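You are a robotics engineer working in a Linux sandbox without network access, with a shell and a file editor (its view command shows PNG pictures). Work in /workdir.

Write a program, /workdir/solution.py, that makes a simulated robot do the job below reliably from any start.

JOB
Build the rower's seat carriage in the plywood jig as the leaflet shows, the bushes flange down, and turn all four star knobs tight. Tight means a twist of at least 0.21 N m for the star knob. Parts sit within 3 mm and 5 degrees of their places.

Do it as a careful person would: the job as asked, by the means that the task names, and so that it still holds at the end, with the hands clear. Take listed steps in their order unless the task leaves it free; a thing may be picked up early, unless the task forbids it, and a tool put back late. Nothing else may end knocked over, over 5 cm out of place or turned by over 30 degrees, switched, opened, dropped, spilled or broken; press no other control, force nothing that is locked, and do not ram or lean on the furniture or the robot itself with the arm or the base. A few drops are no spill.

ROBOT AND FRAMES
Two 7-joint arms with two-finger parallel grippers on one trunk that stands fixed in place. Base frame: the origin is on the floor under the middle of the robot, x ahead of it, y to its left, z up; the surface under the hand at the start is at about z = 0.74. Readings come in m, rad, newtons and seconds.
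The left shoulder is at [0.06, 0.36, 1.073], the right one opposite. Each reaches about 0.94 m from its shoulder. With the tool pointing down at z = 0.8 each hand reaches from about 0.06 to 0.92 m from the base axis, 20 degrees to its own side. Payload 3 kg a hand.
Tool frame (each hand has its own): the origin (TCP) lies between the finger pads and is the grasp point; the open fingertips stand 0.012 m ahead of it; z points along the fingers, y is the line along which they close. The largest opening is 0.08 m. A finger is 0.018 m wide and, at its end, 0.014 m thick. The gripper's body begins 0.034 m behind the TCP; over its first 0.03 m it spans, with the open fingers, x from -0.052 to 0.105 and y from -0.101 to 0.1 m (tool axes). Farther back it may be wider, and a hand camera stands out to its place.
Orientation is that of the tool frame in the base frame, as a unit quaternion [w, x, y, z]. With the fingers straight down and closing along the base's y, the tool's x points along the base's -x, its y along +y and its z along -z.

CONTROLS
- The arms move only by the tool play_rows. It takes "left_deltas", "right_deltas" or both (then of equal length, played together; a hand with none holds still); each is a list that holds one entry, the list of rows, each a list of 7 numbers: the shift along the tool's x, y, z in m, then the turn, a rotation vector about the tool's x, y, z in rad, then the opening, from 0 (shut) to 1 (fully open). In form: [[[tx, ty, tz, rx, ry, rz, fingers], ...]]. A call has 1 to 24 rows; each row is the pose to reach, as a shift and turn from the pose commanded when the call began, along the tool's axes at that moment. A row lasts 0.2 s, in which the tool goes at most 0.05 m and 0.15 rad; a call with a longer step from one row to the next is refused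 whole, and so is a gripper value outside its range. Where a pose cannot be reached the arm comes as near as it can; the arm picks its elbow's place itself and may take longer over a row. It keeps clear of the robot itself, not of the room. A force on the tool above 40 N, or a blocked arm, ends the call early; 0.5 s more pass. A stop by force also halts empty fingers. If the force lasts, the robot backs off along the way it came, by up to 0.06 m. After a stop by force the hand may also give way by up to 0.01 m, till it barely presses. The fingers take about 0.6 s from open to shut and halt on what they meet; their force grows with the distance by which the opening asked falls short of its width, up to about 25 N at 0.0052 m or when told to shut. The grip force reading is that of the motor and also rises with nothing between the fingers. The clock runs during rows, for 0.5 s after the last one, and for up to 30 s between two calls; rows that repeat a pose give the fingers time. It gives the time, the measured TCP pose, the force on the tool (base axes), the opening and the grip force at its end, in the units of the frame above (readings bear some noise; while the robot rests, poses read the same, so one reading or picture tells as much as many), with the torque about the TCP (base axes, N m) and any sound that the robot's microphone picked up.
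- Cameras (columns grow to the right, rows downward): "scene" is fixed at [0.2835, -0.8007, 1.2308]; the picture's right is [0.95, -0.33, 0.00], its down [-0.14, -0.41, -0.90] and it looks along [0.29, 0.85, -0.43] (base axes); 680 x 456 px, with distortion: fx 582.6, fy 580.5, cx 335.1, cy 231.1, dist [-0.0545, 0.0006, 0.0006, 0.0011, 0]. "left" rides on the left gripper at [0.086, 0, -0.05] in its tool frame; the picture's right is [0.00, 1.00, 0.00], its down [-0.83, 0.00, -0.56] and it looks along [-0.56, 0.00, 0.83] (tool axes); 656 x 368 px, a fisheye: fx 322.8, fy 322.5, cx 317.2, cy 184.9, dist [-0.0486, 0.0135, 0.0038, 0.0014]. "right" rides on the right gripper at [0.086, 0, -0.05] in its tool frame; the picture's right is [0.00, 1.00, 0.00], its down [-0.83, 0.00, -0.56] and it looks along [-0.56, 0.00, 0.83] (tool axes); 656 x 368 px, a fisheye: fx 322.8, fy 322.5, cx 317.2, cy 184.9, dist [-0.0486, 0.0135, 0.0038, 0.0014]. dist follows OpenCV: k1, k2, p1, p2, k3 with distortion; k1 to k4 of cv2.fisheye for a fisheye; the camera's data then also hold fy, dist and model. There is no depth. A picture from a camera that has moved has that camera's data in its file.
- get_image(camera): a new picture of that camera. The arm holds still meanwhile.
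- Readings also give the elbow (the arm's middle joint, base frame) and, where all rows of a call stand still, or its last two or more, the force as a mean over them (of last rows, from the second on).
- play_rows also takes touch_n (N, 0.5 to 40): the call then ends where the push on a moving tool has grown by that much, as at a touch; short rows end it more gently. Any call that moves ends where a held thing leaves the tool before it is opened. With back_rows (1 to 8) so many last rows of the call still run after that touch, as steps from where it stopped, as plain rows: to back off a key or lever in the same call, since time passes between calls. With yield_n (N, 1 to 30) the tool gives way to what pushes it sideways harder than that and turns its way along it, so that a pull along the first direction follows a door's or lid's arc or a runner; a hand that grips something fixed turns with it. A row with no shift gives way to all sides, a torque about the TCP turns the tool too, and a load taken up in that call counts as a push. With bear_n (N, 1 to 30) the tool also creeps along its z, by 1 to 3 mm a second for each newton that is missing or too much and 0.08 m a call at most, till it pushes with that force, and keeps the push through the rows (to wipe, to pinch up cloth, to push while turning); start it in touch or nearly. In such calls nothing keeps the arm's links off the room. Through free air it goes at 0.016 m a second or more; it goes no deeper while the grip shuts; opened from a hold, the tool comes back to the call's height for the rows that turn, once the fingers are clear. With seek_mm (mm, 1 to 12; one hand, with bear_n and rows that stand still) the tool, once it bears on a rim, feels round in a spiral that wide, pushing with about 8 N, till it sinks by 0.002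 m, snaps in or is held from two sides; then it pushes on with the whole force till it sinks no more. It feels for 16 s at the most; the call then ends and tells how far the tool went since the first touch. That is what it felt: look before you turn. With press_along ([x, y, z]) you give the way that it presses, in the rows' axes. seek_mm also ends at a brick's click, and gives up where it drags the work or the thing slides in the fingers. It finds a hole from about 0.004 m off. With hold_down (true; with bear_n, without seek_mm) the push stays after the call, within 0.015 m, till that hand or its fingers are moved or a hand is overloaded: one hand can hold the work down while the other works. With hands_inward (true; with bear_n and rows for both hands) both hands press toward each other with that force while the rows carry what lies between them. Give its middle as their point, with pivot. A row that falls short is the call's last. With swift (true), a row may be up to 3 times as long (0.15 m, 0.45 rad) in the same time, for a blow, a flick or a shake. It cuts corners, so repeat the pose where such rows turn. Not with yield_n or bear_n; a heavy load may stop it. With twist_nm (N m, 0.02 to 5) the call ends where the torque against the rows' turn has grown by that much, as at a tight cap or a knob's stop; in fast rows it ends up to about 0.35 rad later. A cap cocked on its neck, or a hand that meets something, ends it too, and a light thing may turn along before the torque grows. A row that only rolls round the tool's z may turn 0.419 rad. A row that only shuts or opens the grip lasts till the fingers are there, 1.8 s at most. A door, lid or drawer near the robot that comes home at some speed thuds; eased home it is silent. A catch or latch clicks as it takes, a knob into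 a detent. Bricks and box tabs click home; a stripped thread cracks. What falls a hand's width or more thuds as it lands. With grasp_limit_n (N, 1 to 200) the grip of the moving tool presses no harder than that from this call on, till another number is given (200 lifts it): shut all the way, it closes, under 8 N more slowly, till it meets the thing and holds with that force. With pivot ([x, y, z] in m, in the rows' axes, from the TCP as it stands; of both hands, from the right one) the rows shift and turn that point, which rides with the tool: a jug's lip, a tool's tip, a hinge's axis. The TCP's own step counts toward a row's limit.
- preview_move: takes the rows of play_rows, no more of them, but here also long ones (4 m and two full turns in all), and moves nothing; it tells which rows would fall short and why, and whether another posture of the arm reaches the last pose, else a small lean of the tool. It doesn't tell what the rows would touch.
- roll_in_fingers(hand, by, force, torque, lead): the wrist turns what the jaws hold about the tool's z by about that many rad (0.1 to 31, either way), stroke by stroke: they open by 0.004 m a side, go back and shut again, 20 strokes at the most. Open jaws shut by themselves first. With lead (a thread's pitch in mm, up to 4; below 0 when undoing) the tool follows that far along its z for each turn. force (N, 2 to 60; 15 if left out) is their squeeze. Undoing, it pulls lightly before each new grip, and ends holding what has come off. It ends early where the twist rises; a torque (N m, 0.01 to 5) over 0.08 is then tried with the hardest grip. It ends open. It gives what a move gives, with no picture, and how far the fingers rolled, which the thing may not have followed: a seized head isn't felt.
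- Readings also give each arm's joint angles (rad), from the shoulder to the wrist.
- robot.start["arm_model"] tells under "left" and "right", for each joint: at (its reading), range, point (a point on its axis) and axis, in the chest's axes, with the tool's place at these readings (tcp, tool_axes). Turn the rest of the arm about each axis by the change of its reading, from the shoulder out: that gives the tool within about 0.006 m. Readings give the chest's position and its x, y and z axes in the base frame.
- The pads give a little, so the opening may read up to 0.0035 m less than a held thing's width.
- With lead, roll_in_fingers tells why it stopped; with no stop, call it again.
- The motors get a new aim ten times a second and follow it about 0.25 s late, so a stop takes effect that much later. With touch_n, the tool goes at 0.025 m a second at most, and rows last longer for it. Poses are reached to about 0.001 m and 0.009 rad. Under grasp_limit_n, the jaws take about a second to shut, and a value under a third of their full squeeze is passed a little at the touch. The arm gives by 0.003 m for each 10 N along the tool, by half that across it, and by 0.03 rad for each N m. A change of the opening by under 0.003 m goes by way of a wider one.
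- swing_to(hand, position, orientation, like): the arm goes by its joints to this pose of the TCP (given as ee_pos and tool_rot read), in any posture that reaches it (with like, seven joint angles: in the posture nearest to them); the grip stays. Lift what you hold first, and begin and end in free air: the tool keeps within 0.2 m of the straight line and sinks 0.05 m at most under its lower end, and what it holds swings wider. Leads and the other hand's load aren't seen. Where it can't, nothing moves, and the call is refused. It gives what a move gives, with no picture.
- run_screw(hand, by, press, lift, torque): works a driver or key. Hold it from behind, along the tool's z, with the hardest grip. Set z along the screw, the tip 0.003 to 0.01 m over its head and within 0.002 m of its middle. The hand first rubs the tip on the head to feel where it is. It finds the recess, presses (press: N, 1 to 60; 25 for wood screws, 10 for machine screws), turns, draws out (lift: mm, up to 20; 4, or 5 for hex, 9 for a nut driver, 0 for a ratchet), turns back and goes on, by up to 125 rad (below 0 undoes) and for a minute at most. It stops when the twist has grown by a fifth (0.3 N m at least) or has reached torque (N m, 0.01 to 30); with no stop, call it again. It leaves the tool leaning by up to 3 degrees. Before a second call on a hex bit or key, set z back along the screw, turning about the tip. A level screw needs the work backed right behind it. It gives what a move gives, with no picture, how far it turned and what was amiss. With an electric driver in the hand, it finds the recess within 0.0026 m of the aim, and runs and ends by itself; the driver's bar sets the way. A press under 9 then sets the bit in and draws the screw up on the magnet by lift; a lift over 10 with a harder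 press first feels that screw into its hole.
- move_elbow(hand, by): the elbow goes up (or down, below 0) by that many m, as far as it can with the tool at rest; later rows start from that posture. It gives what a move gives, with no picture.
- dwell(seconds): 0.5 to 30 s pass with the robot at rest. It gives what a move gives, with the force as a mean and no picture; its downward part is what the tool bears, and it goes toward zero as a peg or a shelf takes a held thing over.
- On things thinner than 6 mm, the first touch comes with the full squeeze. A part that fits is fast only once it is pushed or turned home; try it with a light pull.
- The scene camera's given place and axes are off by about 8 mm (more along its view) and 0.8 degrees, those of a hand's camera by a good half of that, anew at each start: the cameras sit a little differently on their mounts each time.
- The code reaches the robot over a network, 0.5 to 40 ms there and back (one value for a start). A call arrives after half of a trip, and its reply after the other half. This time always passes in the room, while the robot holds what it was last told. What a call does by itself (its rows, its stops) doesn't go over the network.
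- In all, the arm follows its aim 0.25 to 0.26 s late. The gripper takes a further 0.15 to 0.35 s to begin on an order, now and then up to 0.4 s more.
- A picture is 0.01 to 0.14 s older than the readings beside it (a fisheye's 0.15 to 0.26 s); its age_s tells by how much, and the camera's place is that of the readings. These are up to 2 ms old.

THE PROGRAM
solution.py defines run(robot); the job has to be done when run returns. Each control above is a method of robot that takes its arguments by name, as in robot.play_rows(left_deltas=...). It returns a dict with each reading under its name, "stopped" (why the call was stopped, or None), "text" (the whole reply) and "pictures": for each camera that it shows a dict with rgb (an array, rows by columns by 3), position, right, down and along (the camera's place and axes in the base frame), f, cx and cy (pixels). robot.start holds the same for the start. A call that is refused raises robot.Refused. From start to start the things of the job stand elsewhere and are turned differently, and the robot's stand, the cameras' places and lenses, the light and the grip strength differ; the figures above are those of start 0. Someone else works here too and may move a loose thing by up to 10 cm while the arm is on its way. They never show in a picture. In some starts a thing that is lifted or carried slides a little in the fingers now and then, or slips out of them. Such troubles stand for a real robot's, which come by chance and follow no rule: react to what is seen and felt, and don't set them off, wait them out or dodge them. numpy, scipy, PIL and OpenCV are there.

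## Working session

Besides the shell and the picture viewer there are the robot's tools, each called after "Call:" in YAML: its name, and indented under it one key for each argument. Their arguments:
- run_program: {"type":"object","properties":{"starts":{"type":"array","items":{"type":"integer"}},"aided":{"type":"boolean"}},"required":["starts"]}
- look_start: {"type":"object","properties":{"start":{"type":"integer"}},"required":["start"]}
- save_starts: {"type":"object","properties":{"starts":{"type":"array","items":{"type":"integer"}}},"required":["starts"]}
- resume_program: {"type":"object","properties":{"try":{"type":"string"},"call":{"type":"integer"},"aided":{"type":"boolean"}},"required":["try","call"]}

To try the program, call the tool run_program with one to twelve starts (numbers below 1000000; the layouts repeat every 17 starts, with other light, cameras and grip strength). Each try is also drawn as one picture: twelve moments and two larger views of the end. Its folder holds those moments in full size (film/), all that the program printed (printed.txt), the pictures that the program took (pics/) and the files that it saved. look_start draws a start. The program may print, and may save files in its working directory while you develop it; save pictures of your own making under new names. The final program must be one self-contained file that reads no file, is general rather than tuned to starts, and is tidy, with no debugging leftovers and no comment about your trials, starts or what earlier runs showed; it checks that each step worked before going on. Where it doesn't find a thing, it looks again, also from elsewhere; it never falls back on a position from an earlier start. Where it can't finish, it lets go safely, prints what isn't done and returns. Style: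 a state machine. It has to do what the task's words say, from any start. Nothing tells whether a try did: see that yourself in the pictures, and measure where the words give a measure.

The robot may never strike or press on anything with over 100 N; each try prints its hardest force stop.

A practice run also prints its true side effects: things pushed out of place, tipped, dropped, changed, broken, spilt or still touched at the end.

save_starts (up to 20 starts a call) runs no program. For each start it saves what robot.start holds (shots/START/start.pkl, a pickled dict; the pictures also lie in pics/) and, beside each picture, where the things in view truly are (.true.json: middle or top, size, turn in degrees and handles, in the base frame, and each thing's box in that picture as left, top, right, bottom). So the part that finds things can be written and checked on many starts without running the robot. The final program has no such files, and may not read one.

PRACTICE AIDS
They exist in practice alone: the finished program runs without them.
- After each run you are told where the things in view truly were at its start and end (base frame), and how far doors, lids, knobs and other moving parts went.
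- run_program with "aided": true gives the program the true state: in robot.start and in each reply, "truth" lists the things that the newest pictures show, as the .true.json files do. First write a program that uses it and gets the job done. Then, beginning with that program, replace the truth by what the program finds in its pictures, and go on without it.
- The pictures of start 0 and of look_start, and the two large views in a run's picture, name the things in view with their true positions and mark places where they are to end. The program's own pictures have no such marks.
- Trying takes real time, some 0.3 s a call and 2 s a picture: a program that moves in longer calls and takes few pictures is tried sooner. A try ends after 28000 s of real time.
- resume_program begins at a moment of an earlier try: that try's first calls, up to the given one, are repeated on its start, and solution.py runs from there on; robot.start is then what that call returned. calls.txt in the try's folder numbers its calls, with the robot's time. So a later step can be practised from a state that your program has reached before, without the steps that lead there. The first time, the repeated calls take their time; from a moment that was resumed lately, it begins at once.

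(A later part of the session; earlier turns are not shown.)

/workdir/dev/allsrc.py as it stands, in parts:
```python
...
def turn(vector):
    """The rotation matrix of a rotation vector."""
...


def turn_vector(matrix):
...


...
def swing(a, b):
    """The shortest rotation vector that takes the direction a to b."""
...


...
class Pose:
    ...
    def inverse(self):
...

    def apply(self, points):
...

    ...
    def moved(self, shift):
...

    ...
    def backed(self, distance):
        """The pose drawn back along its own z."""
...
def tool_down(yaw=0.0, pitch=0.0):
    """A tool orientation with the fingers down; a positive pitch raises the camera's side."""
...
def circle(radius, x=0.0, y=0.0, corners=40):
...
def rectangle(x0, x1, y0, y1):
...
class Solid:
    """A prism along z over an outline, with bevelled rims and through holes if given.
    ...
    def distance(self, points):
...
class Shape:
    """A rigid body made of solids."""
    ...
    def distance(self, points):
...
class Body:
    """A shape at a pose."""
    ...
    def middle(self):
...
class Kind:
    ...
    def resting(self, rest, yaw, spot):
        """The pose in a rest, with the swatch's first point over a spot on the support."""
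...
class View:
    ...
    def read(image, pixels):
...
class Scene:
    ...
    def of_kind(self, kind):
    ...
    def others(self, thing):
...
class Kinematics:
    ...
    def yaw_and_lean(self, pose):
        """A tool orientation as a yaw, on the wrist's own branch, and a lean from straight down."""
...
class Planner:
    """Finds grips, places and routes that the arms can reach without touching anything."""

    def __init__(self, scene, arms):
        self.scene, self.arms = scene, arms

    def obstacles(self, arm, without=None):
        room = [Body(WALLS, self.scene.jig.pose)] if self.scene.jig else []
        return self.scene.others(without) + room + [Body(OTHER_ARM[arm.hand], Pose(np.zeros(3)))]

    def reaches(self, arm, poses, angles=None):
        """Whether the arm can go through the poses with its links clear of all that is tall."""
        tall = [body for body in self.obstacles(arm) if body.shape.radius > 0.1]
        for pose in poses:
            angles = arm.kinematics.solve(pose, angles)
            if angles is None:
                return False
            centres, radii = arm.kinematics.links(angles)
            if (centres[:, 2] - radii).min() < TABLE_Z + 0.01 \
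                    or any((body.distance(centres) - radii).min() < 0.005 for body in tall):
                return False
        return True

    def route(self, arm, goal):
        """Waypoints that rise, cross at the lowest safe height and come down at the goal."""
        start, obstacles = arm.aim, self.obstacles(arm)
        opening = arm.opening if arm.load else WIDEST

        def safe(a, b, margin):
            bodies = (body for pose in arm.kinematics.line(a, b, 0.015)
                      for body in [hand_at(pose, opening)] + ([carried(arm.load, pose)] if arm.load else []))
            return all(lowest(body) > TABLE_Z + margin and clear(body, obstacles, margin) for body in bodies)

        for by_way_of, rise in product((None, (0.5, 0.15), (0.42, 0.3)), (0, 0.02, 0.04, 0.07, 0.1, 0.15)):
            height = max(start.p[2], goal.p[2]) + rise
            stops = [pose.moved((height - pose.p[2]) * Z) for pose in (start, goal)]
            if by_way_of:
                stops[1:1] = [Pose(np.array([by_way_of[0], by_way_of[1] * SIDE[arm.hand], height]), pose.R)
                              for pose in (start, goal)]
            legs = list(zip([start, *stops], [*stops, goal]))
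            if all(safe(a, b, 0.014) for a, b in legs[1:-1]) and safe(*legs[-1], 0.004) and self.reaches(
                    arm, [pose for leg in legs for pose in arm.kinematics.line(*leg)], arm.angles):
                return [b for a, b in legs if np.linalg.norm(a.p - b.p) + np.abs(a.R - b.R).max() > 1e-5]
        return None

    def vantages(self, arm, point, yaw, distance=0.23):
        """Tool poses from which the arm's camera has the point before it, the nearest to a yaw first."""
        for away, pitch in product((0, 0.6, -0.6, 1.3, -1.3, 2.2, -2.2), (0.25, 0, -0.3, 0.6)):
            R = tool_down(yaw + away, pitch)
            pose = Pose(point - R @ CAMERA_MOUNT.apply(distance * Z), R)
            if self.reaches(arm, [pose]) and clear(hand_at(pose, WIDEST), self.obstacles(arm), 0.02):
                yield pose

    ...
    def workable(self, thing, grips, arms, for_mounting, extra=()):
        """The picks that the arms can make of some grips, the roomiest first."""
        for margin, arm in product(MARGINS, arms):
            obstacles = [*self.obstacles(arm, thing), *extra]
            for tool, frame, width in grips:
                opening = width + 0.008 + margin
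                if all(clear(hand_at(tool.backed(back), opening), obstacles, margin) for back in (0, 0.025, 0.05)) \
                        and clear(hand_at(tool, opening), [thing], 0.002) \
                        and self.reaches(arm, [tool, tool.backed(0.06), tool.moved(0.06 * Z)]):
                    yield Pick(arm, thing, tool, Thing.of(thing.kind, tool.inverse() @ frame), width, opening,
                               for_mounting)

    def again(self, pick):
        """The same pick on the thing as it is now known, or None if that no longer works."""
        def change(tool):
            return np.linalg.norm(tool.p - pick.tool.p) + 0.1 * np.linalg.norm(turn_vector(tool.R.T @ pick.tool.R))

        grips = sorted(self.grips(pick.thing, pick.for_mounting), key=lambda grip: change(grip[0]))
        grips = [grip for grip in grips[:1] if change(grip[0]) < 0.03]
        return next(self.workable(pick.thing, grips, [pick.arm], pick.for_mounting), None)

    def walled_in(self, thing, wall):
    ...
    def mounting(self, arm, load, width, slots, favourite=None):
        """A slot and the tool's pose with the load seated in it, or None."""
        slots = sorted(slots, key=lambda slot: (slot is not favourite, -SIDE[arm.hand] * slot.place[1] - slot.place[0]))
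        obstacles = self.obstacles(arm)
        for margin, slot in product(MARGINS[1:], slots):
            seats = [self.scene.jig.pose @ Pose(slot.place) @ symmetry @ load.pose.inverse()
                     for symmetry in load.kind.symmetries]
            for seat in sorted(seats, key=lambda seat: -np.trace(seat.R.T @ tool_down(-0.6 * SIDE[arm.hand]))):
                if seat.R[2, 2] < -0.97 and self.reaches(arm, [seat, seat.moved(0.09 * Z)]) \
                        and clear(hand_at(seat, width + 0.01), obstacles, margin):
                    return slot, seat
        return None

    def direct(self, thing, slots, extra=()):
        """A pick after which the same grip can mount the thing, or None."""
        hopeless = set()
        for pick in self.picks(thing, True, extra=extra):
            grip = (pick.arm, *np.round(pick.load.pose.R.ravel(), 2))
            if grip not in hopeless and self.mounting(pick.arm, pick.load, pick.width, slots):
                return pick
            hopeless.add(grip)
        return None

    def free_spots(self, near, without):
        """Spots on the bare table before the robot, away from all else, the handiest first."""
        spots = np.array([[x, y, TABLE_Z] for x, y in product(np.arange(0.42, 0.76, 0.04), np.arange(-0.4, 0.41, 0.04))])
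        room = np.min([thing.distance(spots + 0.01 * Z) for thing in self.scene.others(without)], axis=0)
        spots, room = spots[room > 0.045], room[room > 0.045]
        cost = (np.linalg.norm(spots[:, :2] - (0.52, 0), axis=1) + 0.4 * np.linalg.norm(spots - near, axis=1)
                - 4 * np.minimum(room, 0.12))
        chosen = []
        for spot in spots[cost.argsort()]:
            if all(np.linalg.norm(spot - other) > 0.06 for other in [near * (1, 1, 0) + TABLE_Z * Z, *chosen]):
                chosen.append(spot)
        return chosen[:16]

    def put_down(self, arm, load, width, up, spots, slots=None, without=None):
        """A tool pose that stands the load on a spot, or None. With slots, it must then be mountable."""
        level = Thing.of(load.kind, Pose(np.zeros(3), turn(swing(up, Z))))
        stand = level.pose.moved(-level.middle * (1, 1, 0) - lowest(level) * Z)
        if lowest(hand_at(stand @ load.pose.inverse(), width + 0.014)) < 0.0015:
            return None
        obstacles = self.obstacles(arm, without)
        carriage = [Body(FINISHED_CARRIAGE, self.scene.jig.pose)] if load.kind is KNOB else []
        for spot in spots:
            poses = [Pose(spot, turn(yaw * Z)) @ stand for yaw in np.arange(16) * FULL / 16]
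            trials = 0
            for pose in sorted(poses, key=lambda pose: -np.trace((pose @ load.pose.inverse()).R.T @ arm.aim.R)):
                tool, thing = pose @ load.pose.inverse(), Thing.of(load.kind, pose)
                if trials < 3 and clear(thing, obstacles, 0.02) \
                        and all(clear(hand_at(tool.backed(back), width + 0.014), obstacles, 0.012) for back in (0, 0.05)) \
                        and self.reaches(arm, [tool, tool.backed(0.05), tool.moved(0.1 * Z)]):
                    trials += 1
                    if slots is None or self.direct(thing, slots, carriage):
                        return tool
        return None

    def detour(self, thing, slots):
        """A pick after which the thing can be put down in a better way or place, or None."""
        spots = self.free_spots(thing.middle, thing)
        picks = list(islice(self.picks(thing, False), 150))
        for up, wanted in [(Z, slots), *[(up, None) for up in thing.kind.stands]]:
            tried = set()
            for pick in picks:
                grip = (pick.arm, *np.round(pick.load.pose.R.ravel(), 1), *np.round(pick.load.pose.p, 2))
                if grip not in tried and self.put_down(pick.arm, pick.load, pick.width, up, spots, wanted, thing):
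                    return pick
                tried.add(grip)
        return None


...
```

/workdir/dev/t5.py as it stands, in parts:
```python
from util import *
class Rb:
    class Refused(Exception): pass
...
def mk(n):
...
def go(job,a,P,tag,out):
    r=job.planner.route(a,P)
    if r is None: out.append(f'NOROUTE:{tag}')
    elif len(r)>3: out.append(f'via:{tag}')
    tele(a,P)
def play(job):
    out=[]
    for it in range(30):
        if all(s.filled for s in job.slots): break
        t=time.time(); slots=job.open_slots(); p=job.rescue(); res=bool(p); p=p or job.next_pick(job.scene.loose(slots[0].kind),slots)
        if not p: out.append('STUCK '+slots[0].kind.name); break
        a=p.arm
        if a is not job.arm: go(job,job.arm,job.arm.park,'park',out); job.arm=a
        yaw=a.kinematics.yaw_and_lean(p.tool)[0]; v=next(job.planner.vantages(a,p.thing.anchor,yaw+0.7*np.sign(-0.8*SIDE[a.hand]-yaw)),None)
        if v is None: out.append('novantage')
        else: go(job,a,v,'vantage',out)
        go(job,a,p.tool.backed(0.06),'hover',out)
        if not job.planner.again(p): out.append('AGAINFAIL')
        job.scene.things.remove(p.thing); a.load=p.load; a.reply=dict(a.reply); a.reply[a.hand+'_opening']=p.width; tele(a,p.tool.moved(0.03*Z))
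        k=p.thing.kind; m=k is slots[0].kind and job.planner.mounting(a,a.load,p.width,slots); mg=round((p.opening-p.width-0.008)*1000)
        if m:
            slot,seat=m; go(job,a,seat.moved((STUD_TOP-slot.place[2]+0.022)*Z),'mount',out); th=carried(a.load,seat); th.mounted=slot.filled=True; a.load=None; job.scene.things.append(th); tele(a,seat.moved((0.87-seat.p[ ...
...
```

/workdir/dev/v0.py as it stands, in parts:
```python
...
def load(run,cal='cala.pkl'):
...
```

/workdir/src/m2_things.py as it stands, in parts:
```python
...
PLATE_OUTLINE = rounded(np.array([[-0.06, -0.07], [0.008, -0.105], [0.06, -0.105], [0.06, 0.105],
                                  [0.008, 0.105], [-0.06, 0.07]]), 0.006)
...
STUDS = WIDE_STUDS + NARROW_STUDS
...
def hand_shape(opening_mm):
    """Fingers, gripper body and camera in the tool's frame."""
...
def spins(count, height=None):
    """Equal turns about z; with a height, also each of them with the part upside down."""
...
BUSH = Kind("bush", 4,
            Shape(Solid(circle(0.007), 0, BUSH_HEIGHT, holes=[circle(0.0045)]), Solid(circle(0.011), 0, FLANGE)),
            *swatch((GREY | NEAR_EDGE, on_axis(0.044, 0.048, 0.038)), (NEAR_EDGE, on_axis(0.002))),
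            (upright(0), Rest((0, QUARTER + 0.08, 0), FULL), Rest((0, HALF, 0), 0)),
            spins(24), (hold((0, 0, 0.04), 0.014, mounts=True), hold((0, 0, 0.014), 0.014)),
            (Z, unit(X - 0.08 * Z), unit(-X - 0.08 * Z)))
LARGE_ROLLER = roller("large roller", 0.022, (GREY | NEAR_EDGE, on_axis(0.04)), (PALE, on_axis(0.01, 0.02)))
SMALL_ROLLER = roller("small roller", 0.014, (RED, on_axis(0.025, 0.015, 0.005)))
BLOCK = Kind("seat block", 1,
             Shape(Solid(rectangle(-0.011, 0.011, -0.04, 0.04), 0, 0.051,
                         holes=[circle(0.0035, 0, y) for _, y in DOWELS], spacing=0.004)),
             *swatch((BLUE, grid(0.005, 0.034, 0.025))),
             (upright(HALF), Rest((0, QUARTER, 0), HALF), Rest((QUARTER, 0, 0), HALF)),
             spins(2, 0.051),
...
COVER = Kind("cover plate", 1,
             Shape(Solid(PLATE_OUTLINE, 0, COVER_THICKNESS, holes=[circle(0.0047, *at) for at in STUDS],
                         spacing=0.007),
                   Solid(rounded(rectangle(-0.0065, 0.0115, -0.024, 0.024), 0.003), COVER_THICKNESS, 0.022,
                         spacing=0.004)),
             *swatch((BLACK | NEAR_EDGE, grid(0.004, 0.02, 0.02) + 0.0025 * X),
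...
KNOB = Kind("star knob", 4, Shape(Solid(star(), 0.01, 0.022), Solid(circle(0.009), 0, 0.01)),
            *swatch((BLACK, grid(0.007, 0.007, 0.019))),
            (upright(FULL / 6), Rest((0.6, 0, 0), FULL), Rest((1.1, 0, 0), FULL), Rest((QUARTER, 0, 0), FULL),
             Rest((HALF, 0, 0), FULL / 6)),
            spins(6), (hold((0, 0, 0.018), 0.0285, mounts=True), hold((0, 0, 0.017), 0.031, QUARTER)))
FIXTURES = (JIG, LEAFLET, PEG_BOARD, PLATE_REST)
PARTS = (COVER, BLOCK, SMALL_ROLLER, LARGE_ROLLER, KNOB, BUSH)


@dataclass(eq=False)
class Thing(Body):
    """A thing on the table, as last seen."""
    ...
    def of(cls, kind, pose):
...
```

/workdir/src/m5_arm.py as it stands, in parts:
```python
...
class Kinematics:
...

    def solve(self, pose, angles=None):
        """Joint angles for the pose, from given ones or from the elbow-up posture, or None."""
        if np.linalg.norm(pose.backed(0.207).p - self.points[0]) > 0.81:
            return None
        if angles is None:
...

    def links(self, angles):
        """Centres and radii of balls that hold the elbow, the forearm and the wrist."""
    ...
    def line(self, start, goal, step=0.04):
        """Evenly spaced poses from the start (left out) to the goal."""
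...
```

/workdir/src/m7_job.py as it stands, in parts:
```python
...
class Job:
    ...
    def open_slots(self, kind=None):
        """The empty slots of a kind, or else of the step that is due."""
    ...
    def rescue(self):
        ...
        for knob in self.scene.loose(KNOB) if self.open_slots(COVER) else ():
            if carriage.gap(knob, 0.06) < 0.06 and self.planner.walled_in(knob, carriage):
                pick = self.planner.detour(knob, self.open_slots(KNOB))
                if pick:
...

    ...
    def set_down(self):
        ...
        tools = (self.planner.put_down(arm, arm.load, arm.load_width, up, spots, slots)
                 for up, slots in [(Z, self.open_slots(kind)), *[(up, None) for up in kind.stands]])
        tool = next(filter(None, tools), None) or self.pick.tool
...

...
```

```bash
cd /workdir; cat > src/m6_plan.py <<'E'
# ---------------------------------------------------------------------------------------------
# Planning

MARGINS = (0.012, 0.005, 0.002)
FINISHED_CARRIAGE = Shape(Solid(PLATE_OUTLINE, 0, 0.078, spacing=0.008),
                          *[Solid(circle(0.016, *at, corners=12), 0.078, 0.1, spacing=0.008) for at in STUDS])


def box(x0, x1, y0, y1, z0, z1):
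    return Solid(rectangle(x0, x1, *sorted((y0, y1))), z0, z1, spacing=1.0)


WALLS = Shape(box(0.43, 0.6, -0.8, 0.8, -0.1, 1), box(-0.6, 0.6, 0.625, 0.8, -0.1, 1),
              box(-0.6, 0.6, -0.63, -0.9, -0.1, 0.05))
OTHER_ARM = {hand: Shape(box(-0.1, 0.46, -0.27 * side, -0.5 * side, 1.03, 1.5)) for hand, side in SIDE.items()}


@dataclass
class Grip:
    """Where the fingers shut on a thing, how it then sits in the tool's frame, and its width there."""
    tool: Pose
    load: Thing
    width: float
    back: float

    @property
    def awkwardness(self):
        return self.tool.R[2, 2] + 0.003 * self.tool.R[0, 0] + 20 * self.back

    @property
    def fashion(self):
        """The same for all grips that hold the thing alike."""
        return (*self.load.pose.R.round(1).ravel(), *self.load.pose.p.round(2))


@dataclass
class Pick:
    """A grip that an arm can make, and the opening with which it has to come."""
    arm: Arm
    thing: Thing
    grip: Grip
    opening: float
    for_mounting: bool


def hand_at(pose, opening):
    return Body(hand_shape(round(min(opening, WIDEST) * 1000)), pose)


def lowest(body):
    return body.pose.apply(body.shape.corners)[:, 2].min()


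def carried(load, tool):
    return Thing.of(load.kind, tool @ load.pose)


def clear(body, obstacles, margin):
    return all(body.gap(obstacle, margin) >= margin for obstacle in obstacles)


def grips_on(thing, for_mounting):
    """The grips with level jaws that don't meet the thing's support, the least awkward first."""
    kind, floor, grips = thing.kind, lowest(thing) + 0.002, []
    holds = [hold for hold in kind.holds if hold.mounts or not for_mounting]
    pitches, backs = ((0,), (0,)) if for_mounting else (np.radians(np.arange(-120, 121, 7.5)), (0, 0.004, 0.007))
    for symmetry, hold in product(kind.symmetries, holds):
        frame = thing.pose @ symmetry
        if abs((frame @ hold.tool).R[2, 1]) > (0.14 if len(kind.symmetries) > 12 else 0.3):
            continue
        for pitch in pitches:
            deep = frame @ hold.tool @ Pose(np.zeros(3), turn(pitch * Y))
            if deep.R[2, 2] < -0.2:
                least = max(0, floor - lowest(hand_at(deep, hold.width))) / -deep.R[2, 2]
                for back in {max(least, back) for back in backs}:
                    if back < (0.003 if for_mounting else 0.0105):
                        tool = deep.backed(back)
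                        grips.append(Grip(tool, Thing.of(kind, tool.inverse() @ frame), hold.width, back))
    return sorted(grips, key=lambda grip: grip.awkwardness)


def standing(load, width, up):
    """The load's pose when it stands on the origin with a direction up, or None if the hand is in the way."""
    level = Thing.of(load.kind, Pose(np.zeros(3), turn(swing(up, Z))))
    pose = level.pose.moved(-level.middle * (1, 1, 0) - lowest(level) * Z)
    return pose if lowest(hand_at(pose @ load.pose.inverse(), width + 0.014)) > 0.0015 else None


def ways_to_stand(kind, slots):
    """Directions to point up, the best first, each with the slots that must then be within reach."""
    return [(Z, slots), *[(up, None) for up in kind.stands]]


def one_of_each_fashion(picks):
    seen = set()
    for pick in picks:
        if (pick.arm, pick.grip.fashion) not in seen:
            seen.add((pick.arm, pick.grip.fashion))
            yield pick


class Planner:
    """Finds grips, places and routes that the arms can reach without touching anything."""

    def __init__(self, scene, arms):
        self.scene, self.arms = scene, arms

    def obstacles(self, arm, without=None):
        room = [Body(WALLS, self.scene.jig.pose)] if self.scene.jig else []
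        return self.scene.others(without) + room + [Body(OTHER_ARM[arm.hand], Pose(np.zeros(3)))]

    def reaches(self, arm, poses, angles=None):
        """Whether the arm can go through the poses with its links clear of all that is tall."""
        tall = [body for body in self.obstacles(arm) if body.shape.radius > 0.1]
        for pose in poses:
            angles = arm.kinematics.solve(pose, angles)
            if angles is None:
                return False
            centres, radii = arm.kinematics.links(angles)
            if (centres[:, 2] - radii).min() < TABLE_Z + 0.01 \
                    or any((body.distance(centres) - radii).min() < 0.005 for body in tall):
                return False
        return True

    def route(self, arm, goal):
        """Waypoints that rise, cross at the lowest safe height and come down at the goal."""
        start, obstacles = arm.aim, self.obstacles(arm)
        opening = arm.opening if arm.load else WIDEST

        def safe(a, b, margin):
            bodies = (body for pose in arm.kinematics.line(a, b, 0.015)
                      for body in [hand_at(pose, opening)] + ([carried(arm.load, pose)] if arm.load else []))
            return all(lowest(body) > TABLE_Z + margin and clear(body, obstacles, margin) for body in bodies)

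        for by_way_of, rise in product((None, (0.55, 0.2), (0.45, 0.3)), (0, 0.09, 0.12, 0.15, 0.18, 0.22, 0.27)):
            stops = [pose.moved(max(0, TABLE_Z + rise - pose.p[2]) * Z) for pose in (start, goal)]
            if by_way_of:
                via = np.array([by_way_of[0], by_way_of[1] * SIDE[arm.hand], TABLE_Z + max(rise, 0.2)])
                stops[1:1] = [Pose(via, pose.R) for pose in (start, goal)]
            legs = list(zip([start, *stops], [*stops, goal]))
            if all(safe(a, b, 0.014) for a, b in legs[1:-1]) and safe(*legs[-1], 0.004) and self.reaches(
                    arm, [pose for leg in legs for pose in arm.kinematics.line(*leg)], arm.angles):
                return [b for a, b in legs if np.linalg.norm(a.p - b.p) + np.abs(a.R - b.R).max() > 1e-5]
        return None

    def vantages(self, arm, point, yaw, distance=0.23):
        """Tool poses from which the arm's camera has the point before it, the nearest to a yaw first."""
        for away, pitch in product((0, 0.6, -0.6, 1.3, -1.3, 2.2, -2.2), (0.25, 0, -0.3, 0.6)):
            R = tool_down(yaw + away, pitch)
            pose = Pose(point - R @ CAMERA_MOUNT.apply(distance * Z), R)
            if self.reaches(arm, [pose]) and clear(hand_at(pose, WIDEST), self.obstacles(arm), 0.02):
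                yield pose

    def picks(self, thing, grips, for_mounting, arms=None, extra=()):
        """The picks that the arms can make of some grips, the roomiest first."""
        arms = arms or sorted(self.arms, key=lambda arm: np.linalg.norm(arm.park.p - thing.middle))
        for margin, arm in product(MARGINS, arms):
            obstacles = [*self.obstacles(arm, thing), *extra]
            for grip in grips:
                tool, opening = grip.tool, grip.width + 0.008 + margin
                if arm.kinematics.within_length(tool) \
                        and all(clear(hand_at(tool.backed(back), opening), obstacles, margin) for back in (0, 0.025, 0.05)) \
                        and clear(hand_at(tool, opening), [thing], 0.002) \
                        and self.reaches(arm, [tool, tool.backed(0.06), tool.moved(0.06 * Z)]):
                    yield Pick(arm, thing, grip, opening, for_mounting)

    def again(self, pick):
        """The same pick on the thing as it is now known, or None if that no longer works."""
        def change(grip):
            step = grip.tool.inverse() @ pick.grip.tool
            return np.linalg.norm(step.p) + 0.1 * np.linalg.norm(turn_vector(step.R))

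        grips = [grip for grip in sorted(grips_on(pick.thing, pick.for_mounting), key=change)[:3] if change(grip) < 0.03]
        picks = (next(self.picks(pick.thing, [grip], pick.for_mounting, [pick.arm]), None) for grip in grips)
        return next(filter(None, picks), None)

    def mounting(self, arm, load, width, slots, favourite=None):
        """A slot and the tool's pose with the load seated in it, or None."""
        slots = sorted(slots, key=lambda slot: (slot is not favourite, -SIDE[arm.hand] * slot.place[1] - slot.place[0]))
        obstacles = self.obstacles(arm)
        for margin, slot in product(MARGINS[1:], slots):
            seats = [self.scene.jig.pose @ Pose(slot.place) @ symmetry @ load.pose.inverse()
                     for symmetry in load.kind.symmetries]
            for seat in sorted(seats, key=lambda seat: -np.trace(seat.R.T @ tool_down(-0.6 * SIDE[arm.hand]))):
                if seat.R[2, 2] < -0.97 and self.reaches(arm, [seat, seat.moved(0.09 * Z)]) \
                        and clear(hand_at(seat, width + 0.01), obstacles, margin):
                    return slot, seat
        return None

    def direct(self, thing, slots, extra=()):
        """A pick after which the same grip can mount the thing, or None."""
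        picks = one_of_each_fashion(self.picks(thing, grips_on(thing, True), True, extra=extra))
        return next((pick for pick in islice(picks, 30)
                     if self.mounting(pick.arm, pick.grip.load, pick.grip.width, slots)), None)

    def free_spots(self, near, without):
        """Spots on the bare table before the robot, away from all else, the handiest first."""
        spots = np.array([[x, y, TABLE_Z] for x, y in product(np.arange(0.42, 0.76, 0.04), np.arange(-0.4, 0.41, 0.04))])
        room = np.min([thing.distance(spots + 0.01 * Z) for thing in self.scene.others(without)], axis=0)
        spots, room = spots[room > 0.045], room[room > 0.045]
        cost = (np.linalg.norm(spots[:, :2] - (0.52, 0), axis=1) + 0.4 * np.linalg.norm(spots - near, axis=1)
                - 4 * np.minimum(room, 0.12))
        chosen = []
        for spot in spots[cost.argsort()]:
            if all(np.linalg.norm(spot - other) > 0.06 for other in [near * (1, 1, 0) + TABLE_Z * Z, *chosen]):
                chosen.append(spot)
        return chosen[:16]

    def put_down(self, arm, load, width, up, spots, slots=None, without=None):
        """A tool pose that stands the load on a spot, or None. With slots, it must then be mountable."""
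        stand = standing(load, width, up)
        obstacles = self.obstacles(arm, without)
        carriage = [Body(FINISHED_CARRIAGE, self.scene.jig.pose)] if load.kind is KNOB else []
        for spot in spots if stand else ():
            poses = [Pose(spot, turn(yaw * Z)) @ stand for yaw in np.arange(16) * FULL / 16]
            trials = 0
            for pose in sorted(poses, key=lambda pose: -np.trace((pose @ load.pose.inverse()).R.T @ arm.aim.R)):
                tool, thing = pose @ load.pose.inverse(), Thing.of(load.kind, pose)
                if trials < 3 and clear(thing, obstacles, 0.02) \
                        and all(clear(hand_at(tool.backed(back), width + 0.014), obstacles, 0.012) for back in (0, 0.05)) \
                        and self.reaches(arm, [tool, tool.backed(0.05), tool.moved(0.1 * Z)]):
                    trials += 1
                    if slots is None or self.direct(thing, slots, carriage):
                        return tool
        return None

    def detour(self, thing, slots):
        """A pick after which the thing can be put down in a better way or place, or None."""
        spots, grips = self.free_spots(thing.middle, thing), grips_on(thing, False)
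        for up, wanted in ways_to_stand(thing.kind, slots):
            picks = self.picks(thing, [grip for grip in grips if standing(grip.load, grip.width, up)], False)
            for pick in islice(one_of_each_fashion(picks), 8):
                if self.put_down(pick.arm, pick.grip.load, pick.grip.width, up, spots, wanted, thing):
                    return pick
        return None
E
python3 - <<'E'
import re
p='/workdir/src/m5_arm.py'; s=open(p).read()
s=s.replace('''    def solve(self, pose, angles=None):
        """Joint angles for the pose, from given ones or from the elbow-up posture, or None."""
        if np.linalg.norm(pose.backed(0.207).p - self.points[0]) > 0.81:
''','''    def within_length(self, pose):
        return np.linalg.norm(pose.backed(0.207).p - self.points[0]) < 0.81

    def solve(self, pose, angles=None):
        """Joint angles for the pose, from given ones or from the elbow-up posture, or None."""
        if not self.within_length(pose):
''')
open(p,'w').write(s)
p='/workdir/src/m2_things.py'; s=open(p).read()
s=s.replace('''spins(24), (hold((0, 0, 0.04), 0.014, mounts=True), hold((0, 0, 0.014), 0.014)),''','''spins(24), (hold((0, 0, 0.04), 0.014, mounts=True), *[hold((0, 0, z), 0.014) for z in (0.046, 0.028, 0.015)]),''')
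open(p,'w').write(s)
p='/workdir/src/m7_job.py'; s=open(p).read()
s=re.sub(r'pick\.(tool|load|width)',r'pick.grip.\1',s)
s=s.replace('''            if carriage.gap(knob, 0.06) < 0.06 and self.planner.walled_in(knob, carriage):
                pick = self.planner.detour(knob, self.open_slots(KNOB))''','''            if carriage.gap(knob, 0.1) < 0.1 and not self.planner.direct(knob, self.open_slots(KNOB), [carriage]):
                pick = self.planner.detour(knob, self.open_slots(KNOB))''')
s=s.replace("for up, slots in [(Z, self.open_slots(kind)), *[(up, None) for up in kind.stands]])","for up, slots in ways_to_stand(kind, self.open_slots(kind)))")
open(p,'w').write(s)
p='/workdir/dev/t5.py'; s=open(p).read()
s=re.sub(r'\bp\.(tool|load|width)',r'p.grip.\1',s)
s=s.replace("    if r is None: out.append(f'NOROUTE:{tag}')","    if r is None: out.append(f'NOROUTE:{tag}'); FAILS.append((a.hand,a.aim,P,list(job.scene.things),a.load,a.angles))").replace("class Rb:","FAILS=[]\nclass Rb:").replace("range(30)","range(22)")
open(p,'w').write(s)
E
cd dev; (timeout 550 python3 t5.py 0 1 2 3 4 5 6 7 > o1.txt 2>&1 &) ; timeout 550 python3 t5.py 8 9 10 11 12 13 15 16 > o2.txt 2>&1; sleep 25; cat o1.txt o2.txt
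```

```text
0 8s [rescue star knob left m12 [0.67 0.22] tilt 0->0 at [ 0.42 -0.04] up 1.0 1s] buL buL buL buL laR laR smR smR seL coR stR stL stL [star knob left m12 [0.89 0.38] tilt 15->15 at [ 0.46 -0.  ] up 1.0 1s] stR
1 5s buL buL buL buL laL laR smR smL seL coR stL5 stL stL stL*
2 10s [rescue star knob right m5 [ 0.79 -0.01] tilt 7->8 at [0.46 0.04] up 1.0 1s] [rescue star knob left m12 [0.8  0.17] tilt 8->8 at [0.46 0.16] up 1.0 1s] [rescue star knob left m5 [0.7  0.18] tilt 0->0 at [ 0.42 -0.04] up 1.0 1s] buL buL buL buL laR laR smR smR seL [cover plate right m12 [ 0.89 -0.34] tilt 12->15 at [ 0.46 -0.16] up 1.0 1s] coR stL stL stL stR
3 10s buL buL NOROUTE:hover buL buL* laR laR smR smR [seat block right m5 [ 0.8  -0.05] tilt 15->15 at [ 0.46 -0.  ] up 1.0 1s] seR [cover plate right m12 [ 0.86 -0.31] tilt 7->15 at [ 0.46 -0.  ] up 1.0 1s] coR stL stL stL5 stL
4 6s [rescue star knob left m12 [0.77 0.16] tilt 0->0 at [ 0.42 -0.2 ] up 1.0 1s] buL buL buL buL laL laR smR smR seL coR stL stL stR stL
5 8s [rescue star knob left m2 [0.66 0.25] tilt 3->45 at [0.42 0.24] up 1.0 1s] buL buL buL [bush left m5 [0.71 0.24] tilt 3->3 at [ 0.58 -0.12] up -0.1 1s] [bush right m12 [ 0.58 -0.12] tilt 3->3 at [ 0.46 -0.24] up -0.1 0s] [bush right m12 [ 0.46 -0.24] tilt 20->75 at [ 0.5 -0.2] up 1.0 0s] buR laR laL smL smR seL coR stL5 stL stL stL
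6 10s [rescue star knob right m5 [ 0.73 -0.1 ] tilt 8->8 at [0.42 0.12] up 1.0 2s] [rescue star knob right m5 [ 0.78 -0.03] tilt 23->23 at [0.5  0.24] up 1.0 2s] buL buR buL buL laR laR smR smR seL coR* stR5 stL stL stL
7 27s [rescue star knob right m5 [ 0.58 -0.04] tilt 15->15 at [ 0.5  -0.12] up 1.0 2s] [rescue star knob left m5 [0.85 0.02] tilt 22->23 at [0.42 0.12] up 1.0 1s] buL buL buL [bush left m12 [0.65 0.4 ] tilt 20->75 at [ 0.42 -0.04] up 1.0 17s] via:park buR laR laR smR smR seR coR stR stL stL STUCK star knob
8 10s [rescue star knob right m12 [ 0.82 -0.06] tilt 7->8 at [0.5  0.04] up 1.0 1s] buL buL buL buL* laR laL smR smR seL coR stL stL stL [star knob left m12 [0.91 0.5 ] tilt 30->30 at [ 0.5 -0. ] up 1.0 1s] stR
9 9s [rescue star knob left m5 [0.57 0.21] tilt 0->0 at [0.42 0.04] up 1.0 2s] [rescue star knob left m12 [0.74 0.07] tilt 0->0 at [ 0.42 -0.08] up 1.0 1s] buL buL buL buL laR laR smR smR seL coR stL stL5 stR stL
10 8s [rescue star knob left m12 [0.79 0.08] tilt 8->8 at [0.42 0.08] up 1.0 1s] buL buL buL buL laR laR smR smR seL coR stL stL stL stL*
11 8s [rescue star knob right m12 [ 0.49 -0.04] tilt 30->30 at [ 0.42 -0.04] up 1.0 1s] buL buL buL buL laR laR smR smR seL coR stR stL stL5 stL*
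12 10s [rescue star knob right m12 [ 0.73 -0.01] tilt 7->8 at [ 0.58 -0.16] up 1.0 1s] [rescue star knob left m2 [0.73 0.16] tilt 8->8 at [0.42 0.04] up 1.0 3s] buL buL buL buL laR laR smR smR seL [cover plate right m12 [ 0.76 -0.26] tilt 3->8 at [ 0.74 -0.16] up 1.0 1s] coR stL stL5 stR stL
13 5s buL buL buL buL laL laR smR smR seL coR stL stL5 stL stL
15 8s buL buL buL buL laR laR smR smR seL* coR stL5 stL stL [star knob left m12 [0.91 0.27] tilt 38->38 at [ 0.42 -0.  ] up 1.0 1s] stR
16 11s buL buL [bush left m12 [0.89 0.21] tilt 15->15 at [ 0.5 -0. ] up 1.0 2s] buR [bush left m12 [0.66 0.41] tilt 6->5 at [ 0.5 -0. ] up -0.1 1s] [bush right m12 [ 0.5 -0. ] tilt 3->3 at [ 0.42 -0.2 ] up -0.1 1s] [bush right m12 [ 0.42 -0.2 ] tilt 20->75 at [ 0.42 -0.28] up 1.0 1s] buR laR laL* smR smR seL [cover plate right m12 [ 0.8  -0.13] tilt 9->15 at [0.42 0.08] up 1.0 1s] coL stR stL stL stL
```

```bash
cd /workdir/dev; cat > t7.py <<'E'
from t5 import *
def why(job,a,P,q=None):
    q=a.kinematics.solve(P,q)
    if q is None: return 'ik'
    c,r=a.kinematics.links(q)
    if (c[:,2]-r).min()<TABLE_Z+0.01: return f'table{(c[:,2]-r).argmin()}'
    for b in job.planner.obstacles(a):
        if b.shape.radius>0.1 and (b.distance(c)-r).min()<0.005: return f'{(getattr(getattr(b,"kind",None),"name",None) or ("wall" if b.shape is WALLS else "body"))[:4]}{(b.distance(c)-r).argmin()}'
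    return '.'
if __name__=='__main__':
    job=mk(7); pl=job.planner; a=job.arms[0]
    for t in job.scene.of_kind(KNOB): print(t.middle)
    print(job.scene.jig.pose.p, job.scene.of_kind(LEAFLET)[0].pose.p)
    b=[t for t in job.scene.of_kind(BUSH) if t.pose.R[2,2]<0.5][0]
    gs=[g for g in grips_on(b,False) if standing(g.load,g.width,Z)]
    for g in gs: st=standing(g.load,g.width,Z)@g.load.pose.inverse(); print(np.degrees(np.arccos(-g.tool.R[2,2])),g.back,st.p,lowest(hand_at(st,0.028)))
    g=gs[0]; st=standing(g.load,g.width,Z)
    for spot in [(0.42,0),(0.5,0.2),(0.5,0.4),(0.6,0.3),(0.7,0.3),(0.42,0.3)]:
        o=[]
        for yaw in np.arange(16)*FULL/16:
            tool=Pose(np.array([*spot,TABLE_Z]),turn(yaw*Z))@st@g.load.pose.inverse()
            o.append((round(np.degrees(np.arctan2(tool.R[1,2],tool.R[0,2]))),why(job,a,tool)))
        print(spot,' '.join(f'{d}:{w}' for d,w in sorted(o)))
    job=mk(3); play(job)
    for h,s,P,th,load,q in FAILS: print(h,s.p,s.R[:,2],P.p,P.R[:,2], job.arms[0].kinematics.yaw_and_lean(s),job.arms[0].kinematics.yaw_and_lean(P))
E
python3 t7.py
```

```text
[ 0.5833 -0.0362  0.751 ]
[0.5894 0.2254 0.751 ]
[0.8483 0.0183 0.751 ]
[0.9436 0.3488 0.751 ]
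[ 0.7072 -0.0498  0.7394] [0.9956 0.0425 0.74  ]
19.58366241872481 0.00940970570934742 [ 0.0091 -0.      0.0484] 0.007007115612843354
(0.42, 0) -158:. -135:. -112:. -90:. -68:ik -45:ik -23:. 0:. 22:. 45:. 67:. 90:. 113:. 135:. 157:jig8 180:jig8
(0.5, 0.2) -158:. -135:. -112:. -90:. -68:. -45:ik -23:ik 0:. 22:. 45:. 67:. 90:. 113:. 135:jig8 157:. 180:.
(0.5, 0.4) -158:. -135:wall5 -112:wall8 -90:wall8 -68:wall8 -45:wall8 -23:ik 0:ik 22:. 45:. 67:. 90:. 113:. 135:. 157:. 180:.
(0.6, 0.3) -158:ik -135:. -112:. -90:wall8 -68:. -45:ik -23:ik 0:ik 22:. 45:. 67:. 90:. 113:. 135:. 157:ik 180:ik
(0.7, 0.3) -158:ik -135:ik -112:wall5 -90:wall8 -68:wall0 -45:ik -23:ik 0:ik 22:ik 45:. 67:. 90:jig8 113:ik 135:ik 157:ik 180:ik
(0.42, 0.3) -158:. -135:. -112:. -90:wall8 -68:. -45:ik -23:ik 0:ik 22:. 45:. 67:. 90:. 113:. 135:. 157:. 180:.
left [0.7944 0.518  0.9242] [-0.1526  0.5436 -0.8253] [0.7824 0.5606 0.84  ] [ 0. -0. -1.] (np.float64(-1.2972223522485704), array([ 0.5777,  0.1621, -0.    ])) (np.float64(0.002777647751429413), array([-0., -0.,  0.]))
```

```bash
cd /workdir; python3 - <<'E'
p='src/m6_plan.py'; s=open(p).read()
s=s.replace('''    for symmetry, hold in product(kind.symmetries, holds):
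        frame = thing.pose @ symmetry
        if abs((frame @ hold.tool).R[2, 1]) > (0.14 if len(kind.symmetries) > 12 else 0.3):
''','''    spin = np.arctan2(thing.pose.R[2, 1], thing.pose.R[2, 0]) if kind in ROUND else 0.0
    for symmetry, hold in product(kind.symmetries, holds):
        frame = thing.pose @ Pose(np.zeros(3), turn(spin * Z)) @ symmetry
        if abs((frame @ hold.tool).R[2, 1]) > 0.25:
''')
open(p,'w').write(s)
p='src/m2_things.py'; s=open(p).read()
s=s.replace("PARTS = (COVER, BLOCK, SMALL_ROLLER, LARGE_ROLLER, KNOB, BUSH)\n","PARTS = (COVER, BLOCK, SMALL_ROLLER, LARGE_ROLLER, KNOB, BUSH)\nROUND = (SMALL_ROLLER, LARGE_ROLLER, BUSH)\n")
open(p,'w').write(s)
E
cd dev; cat > t8.py <<'E'
from t7 import *
job=mk(7); pl=job.planner; a=job.arms[0]
k=max(job.scene.of_kind(KNOB),key=lambda t:t.middle[0])
obs=pl.obstacles(a,k)
for g in grips_on(k,False):
    t=g.tool
    if a.kinematics.within_length(t) and a.kinematics.solve(t) is not None:
        gaps=[(min(hand_at(t.backed(b),g.width+0.01).gap(o) for b in (0,0.025,0.05)),i) for i,o in enumerate(obs)]
        print(f'tilt {np.degrees(np.arccos(-t.R[2,2])):.0f} dir {np.degrees(np.arctan2(t.R[1,2],t.R[0,2])):.0f} camup {t.R[2,0]:.1f} back {g.back:.4f} w {g.width}',np.round(min(gaps),4),why(job,a,t),why(job,a,t.backed(0.06)),why(job,a,t.moved(0.06*Z)),a.kinematics.solve(t).round(2), hand_at(t,g.width+0.01).gap(k))
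E
python3 t8.py
```

```text
tilt 38 dir 11 camup 0.6 back 0.0040 w 0.031 [-0.0103  1.    ] . . . [ 0.07  1.49 -0.14  0.66 -0.11  0.36 -2.75] 0.004500000565994103
tilt 45 dir 11 camup 0.7 back 0.0000 w 0.031 [-0.0113  1.    ] . . . [ 0.11  1.52 -0.25  0.7  -0.11  0.18 -2.66] 0.004500000565994124
tilt 38 dir 11 camup 0.6 back 0.0070 w 0.031 [-0.0094  1.    ] . . . [ 0.08  1.46 -0.15  0.72 -0.11  0.33 -2.75] 0.004463808741468272
tilt 45 dir 11 camup 0.7 back 0.0040 w 0.031 [-0.0103  1.    ] . . . [ 0.12  1.48 -0.26  0.77 -0.11  0.15 -2.65] 0.00450000056599412
tilt 45 dir 11 camup 0.7 back 0.0070 w 0.031 [-0.0094  1.    ] . . . [ 0.13  1.45 -0.26  0.82 -0.11  0.13 -2.64] 0.004414675582837063
tilt 53 dir 11 camup 0.8 back 0.0091 w 0.031 [-0.0081  1.    ] . . . [ 0.21  1.49 -0.44  0.86 -0.06 -0.04 -2.52] 0.004445107737962185
```

```bash
cd /workdir; python3 - <<'E'
p='src/m6_plan.py'; s=open(p).read()
s=s.replace('''        for by_way_of, rise in product((None, (0.55, 0.2), (0.45, 0.3)), (0, 0.09, 0.12, 0.15, 0.18, 0.22, 0.27)):
''','''        for margin, by_way_of, rise in product((0.014, 0.003), (None, (0.55, 0.2), (0.45, 0.3)),
                                               (0, 0.09, 0.12, 0.15, 0.18, 0.22, 0.27)):
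''')
s=s.replace("all(safe(a, b, 0.014) for a, b in legs[1:-1]) and safe(*legs[-1], 0.004)","all(safe(a, b, margin) for a, b in legs[1:-1]) and safe(*legs[-1], margin / 3)")
open(p,'w').write(s)
p='src/m2_things.py'; s=open(p).read()
s=s.replace('''spins(6), (hold((0, 0, 0.018), 0.0285, mounts=True), hold((0, 0, 0.017), 0.031, QUARTER)))''','''spins(6),
            (hold((0, 0, 0.018), 0.0285, mounts=True), *[hold((0, 0, 0.017), 0.031, FULL * i / 24) for i in (1, 2, 3)]))''')
open(p,'w').write(s)
E
cd dev; (timeout 550 python3 t5.py 3 5 7 > o1.txt 2>&1 &) ; timeout 550 python3 t5.py 16 12 > o2.txt 2>&1; sleep 25; cat o1.txt o2.txt; python3 - <<'E'
import pickle
for n in range(17):
    s=pickle.load(open(f'/workdir/shots/{n}/start.pkl','rb')); print(n,s['chest position'],s['chest axes'][0],s['left_ee_pos'],s['right_ee_pos'])
E
```

```text
3 10s buL buL buL buL* laR laR smR smR [seat block right m5 [ 0.8  -0.05] tilt 15->15 at [ 0.46 -0.  ] up 1.0 1s] seR [cover plate right m12 [ 0.86 -0.31] tilt 7->15 at [ 0.46 -0.  ] up 1.0 1s] coR stL stL stL5 stL
5 12s [rescue star knob left m2 [0.66 0.25] tilt 3->45 at [0.42 0.24] up 1.0 3s] buL buL buL [bush left m5 [0.71 0.24] tilt 3->3 at [ 0.58 -0.12] up -0.1 1s] [bush right m12 [ 0.58 -0.12] tilt 3->3 at [ 0.46 -0.24] up -0.1 1s] [bush right m12 [ 0.46 -0.24] tilt 20->75 at [ 0.5 -0.2] up 1.0 1s] buR laR laL smL smR seL coR stL5 stL stL stL
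16 13s buL buL [bush left m12 [0.89 0.21] tilt 15->15 at [ 0.5 -0. ] up 1.0 2s] buR [bush left m12 [0.66 0.41] tilt 6->5 at [ 0.5 -0. ] up -0.1 1s] [bush right m12 [ 0.5 -0. ] tilt 3->3 at [ 0.42 -0.2 ] up -0.1 1s] [bush right m12 [ 0.42 -0.2 ] tilt 20->75 at [ 0.42 -0.28] up 1.0 0s] buR laR laL* smR smR seL [cover plate right m12 [ 0.8  -0.13] tilt 9->15 at [0.42 0.08] up 1.0 1s] coL stR stL stL stL
12 15s [rescue star knob right m12 [ 0.73 -0.01] tilt 7->8 at [ 0.58 -0.16] up 1.0 2s] [rescue star knob left m2 [0.73 0.16] tilt 8->8 at [0.42 0.04] up 1.0 6s] buL buL buL buL laR laR smR smR seL [cover plate right m12 [ 0.76 -0.26] tilt 3->8 at [ 0.74 -0.16] up 1.0 1s] coR stL stL5 stR stL
0 [-0.0, 0.0002, 1.0729] [1.0, 0.0004, 0.0] [0.5913, 0.3515, 1.0349] [0.5708, -0.1847, 1.071]
1 [0.0, -0.0, 1.0731] [1.0, 0.0, 0.0] [0.4206, 0.3874, 1.0454] [0.4837, -0.0403, 1.0162]
2 [0.0, -0.0, 1.0731] [1.0, 0.0004, 0.0] [0.5023, 0.2685, 1.0111] [0.6208, -0.1544, 1.0026]
3 [0.0001, 0.0001, 1.0729] [1.0, 0.0, 0.0] [0.4973, 0.2524, 1.0562] [0.4961, -0.1524, 1.0457]
4 [0.0001, -0.0, 1.073] [1.0, 0.0, 0.0] [0.4498, 0.2833, 1.1023] [0.4842, -0.0305, 1.0797]
5 [-0.0002, 0.0002, 1.0733] [1.0, 0.0004, 0.0] [0.5072, 0.3019, 1.083] [0.5939, -0.1883, 1.0547]
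6 [0.0, 0.0002, 1.0729] [1.0, 0.0, 0.0] [0.537, 0.2221, 1.0317] [0.63, -0.3041, 1.0812]
7 [-0.0002, 0.0001, 1.073] [1.0, 0.0, 0.0] [0.6464, 0.1687, 1.0934] [0.5133, -0.2374, 1.1]
8 [0.0, -0.0001, 1.0728] [1.0, 0.0004, 0.0] [0.5337, 0.2198, 1.0194] [0.6567, -0.1762, 1.0922]
9 [0.0002, 0.0, 1.0731] [1.0, 0.0, 0.0] [0.4709, 0.276, 1.0748] [0.5115, -0.2167, 1.0072]
10 [-0.0, -0.0001, 1.0731] [1.0, 0.0, 0.0] [0.6127, 0.271, 1.0835] [0.5247, -0.2004, 1.0316]
11 [-0.0, -0.0001, 1.073] [1.0, 0.0004, 0.0] [0.6342, 0.2652, 1.0158] [0.4778, -0.2071, 1.083]
12 [-0.0002, -0.0001, 1.073] [1.0, 0.0, 0.0] [0.504, 0.2885, 1.0068] [0.5233, -0.2352, 1.0337]
13 [0.0001, 0.0, 1.073] [1.0, 0.0004, 0.0] [0.5641, 0.2431, 1.0002] [0.5913, -0.2531, 1.0995]
14 [-0.0001, 0.0001, 1.0729] [1.0, 0.0004, 0.0] [0.6636, 0.2191, 1.1022] [0.6012, -0.2991, 1.0673]
15 [0.0, -0.0001, 1.073] [1.0, 0.0004, 0.0] [0.5468, 0.2948, 1.0188] [0.6597, -0.1985, 1.045]
16 [0.0, -0.0002, 1.0729] [1.0, 0.0004, 0.0] [0.5236, 0.2445, 1.0531] [0.539, -0.1676, 1.0229]
```

```bash
cd /workdir/dev; cat o1.txt | tail -1; cat > t8.py <<'E'
from t7 import *
job=mk(16); pl=job.planner
b=[t for t in job.scene.of_kind(BUSH) if t.pose.R[2,2]<0.5][0]
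job.scene.things.remove(b)
for yaw in np.arange(0,6.28,0.4):
    t=Thing.of(BUSH,BUSH.resting(BUSH.rests[1],yaw,np.array([0.5,0,0.74])))
    gs=[g for g in grips_on(t,False) if standing(g.load,g.width,Z)]
    print(round(yaw,1),len(gs),[(round(g.back,4),[why(job,a,g.tool) for a in job.arms],round(min(hand_at(g.tool,0.034).gap(o) for o in job.scene.things),3),round(hand_at(g.tool,0.034).gap(t),4)) for g in gs])
E
python3 t8.py
```

```text
7 47s [rescue star knob right m5 [ 0.58 -0.04] tilt 15->15 at [ 0.5  -0.12] up 1.0 5s] [rescue star knob left m5 [0.85 0.02] tilt 22->23 at [0.42 0.12] up 1.0 2s] buL buL buL [bush left m12 [0.65 0.4 ] tilt 20->75 at [ 0.42 -0.04] up 1.0 19s] via:park buR laR laR smR smR seR coR stR stL stL [star knob left m2 [0.94 0.35] tilt 45->45 at [ 0.5 -0. ] up 1.0 4s] NOROUTE:park stR
0.0 1 [(np.float64(0.0094), ['.', '.'], np.float64(-0.016), np.float64(0.0099))]
0.4 1 [(np.float64(0.0094), ['.', '.'], np.float64(-0.005), np.float64(0.0099))]
0.8 1 [(np.float64(0.0094), ['.', '.'], np.float64(-0.012), np.float64(0.0099))]
1.2 1 [(np.float64(0.0094), ['.', '.'], np.float64(0.001), np.float64(0.0099))]
1.6 1 [(np.float64(0.0094), ['.', 'ik'], np.float64(-0.007), np.float64(0.0099))]
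2.0 1 [(np.float64(0.0094), ['.', 'ik'], np.float64(-0.02), np.float64(0.0099))]
2.4 1 [(np.float64(0.0094), ['.', '.'], np.float64(0.005), np.float64(0.0099))]
2.8 1 [(np.float64(0.0094), ['.', '.'], np.float64(-0.012), np.float64(0.0099))]
3.2 1 [(np.float64(0.0094), ['.', '.'], np.float64(-0.008), np.float64(0.0099))]
3.6 1 [(np.float64(0.0094), ['.', '.'], np.float64(0.004), np.float64(0.0099))]
4.0 1 [(np.float64(0.0094), ['ik', '.'], np.float64(-0.001), np.float64(0.0099))]
4.4 1 [(np.float64(0.0094), ['ik', '.'], np.float64(-0.002), np.float64(0.0099))]
4.8 1 [(np.float64(0.0094), ['ik', '.'], np.float64(0.011), np.float64(0.0099))]
5.2 1 [(np.float64(0.0094), ['.', '.'], np.float64(-0.001), np.float64(0.0099))]
5.6 1 [(np.float64(0.0094), ['.', '.'], np.float64(-0.007), np.float64(0.0099))]
6.0 1 [(np.float64(0.0094), ['.', '.'], np.float64(-0.005), np.float64(0.0099))]
```

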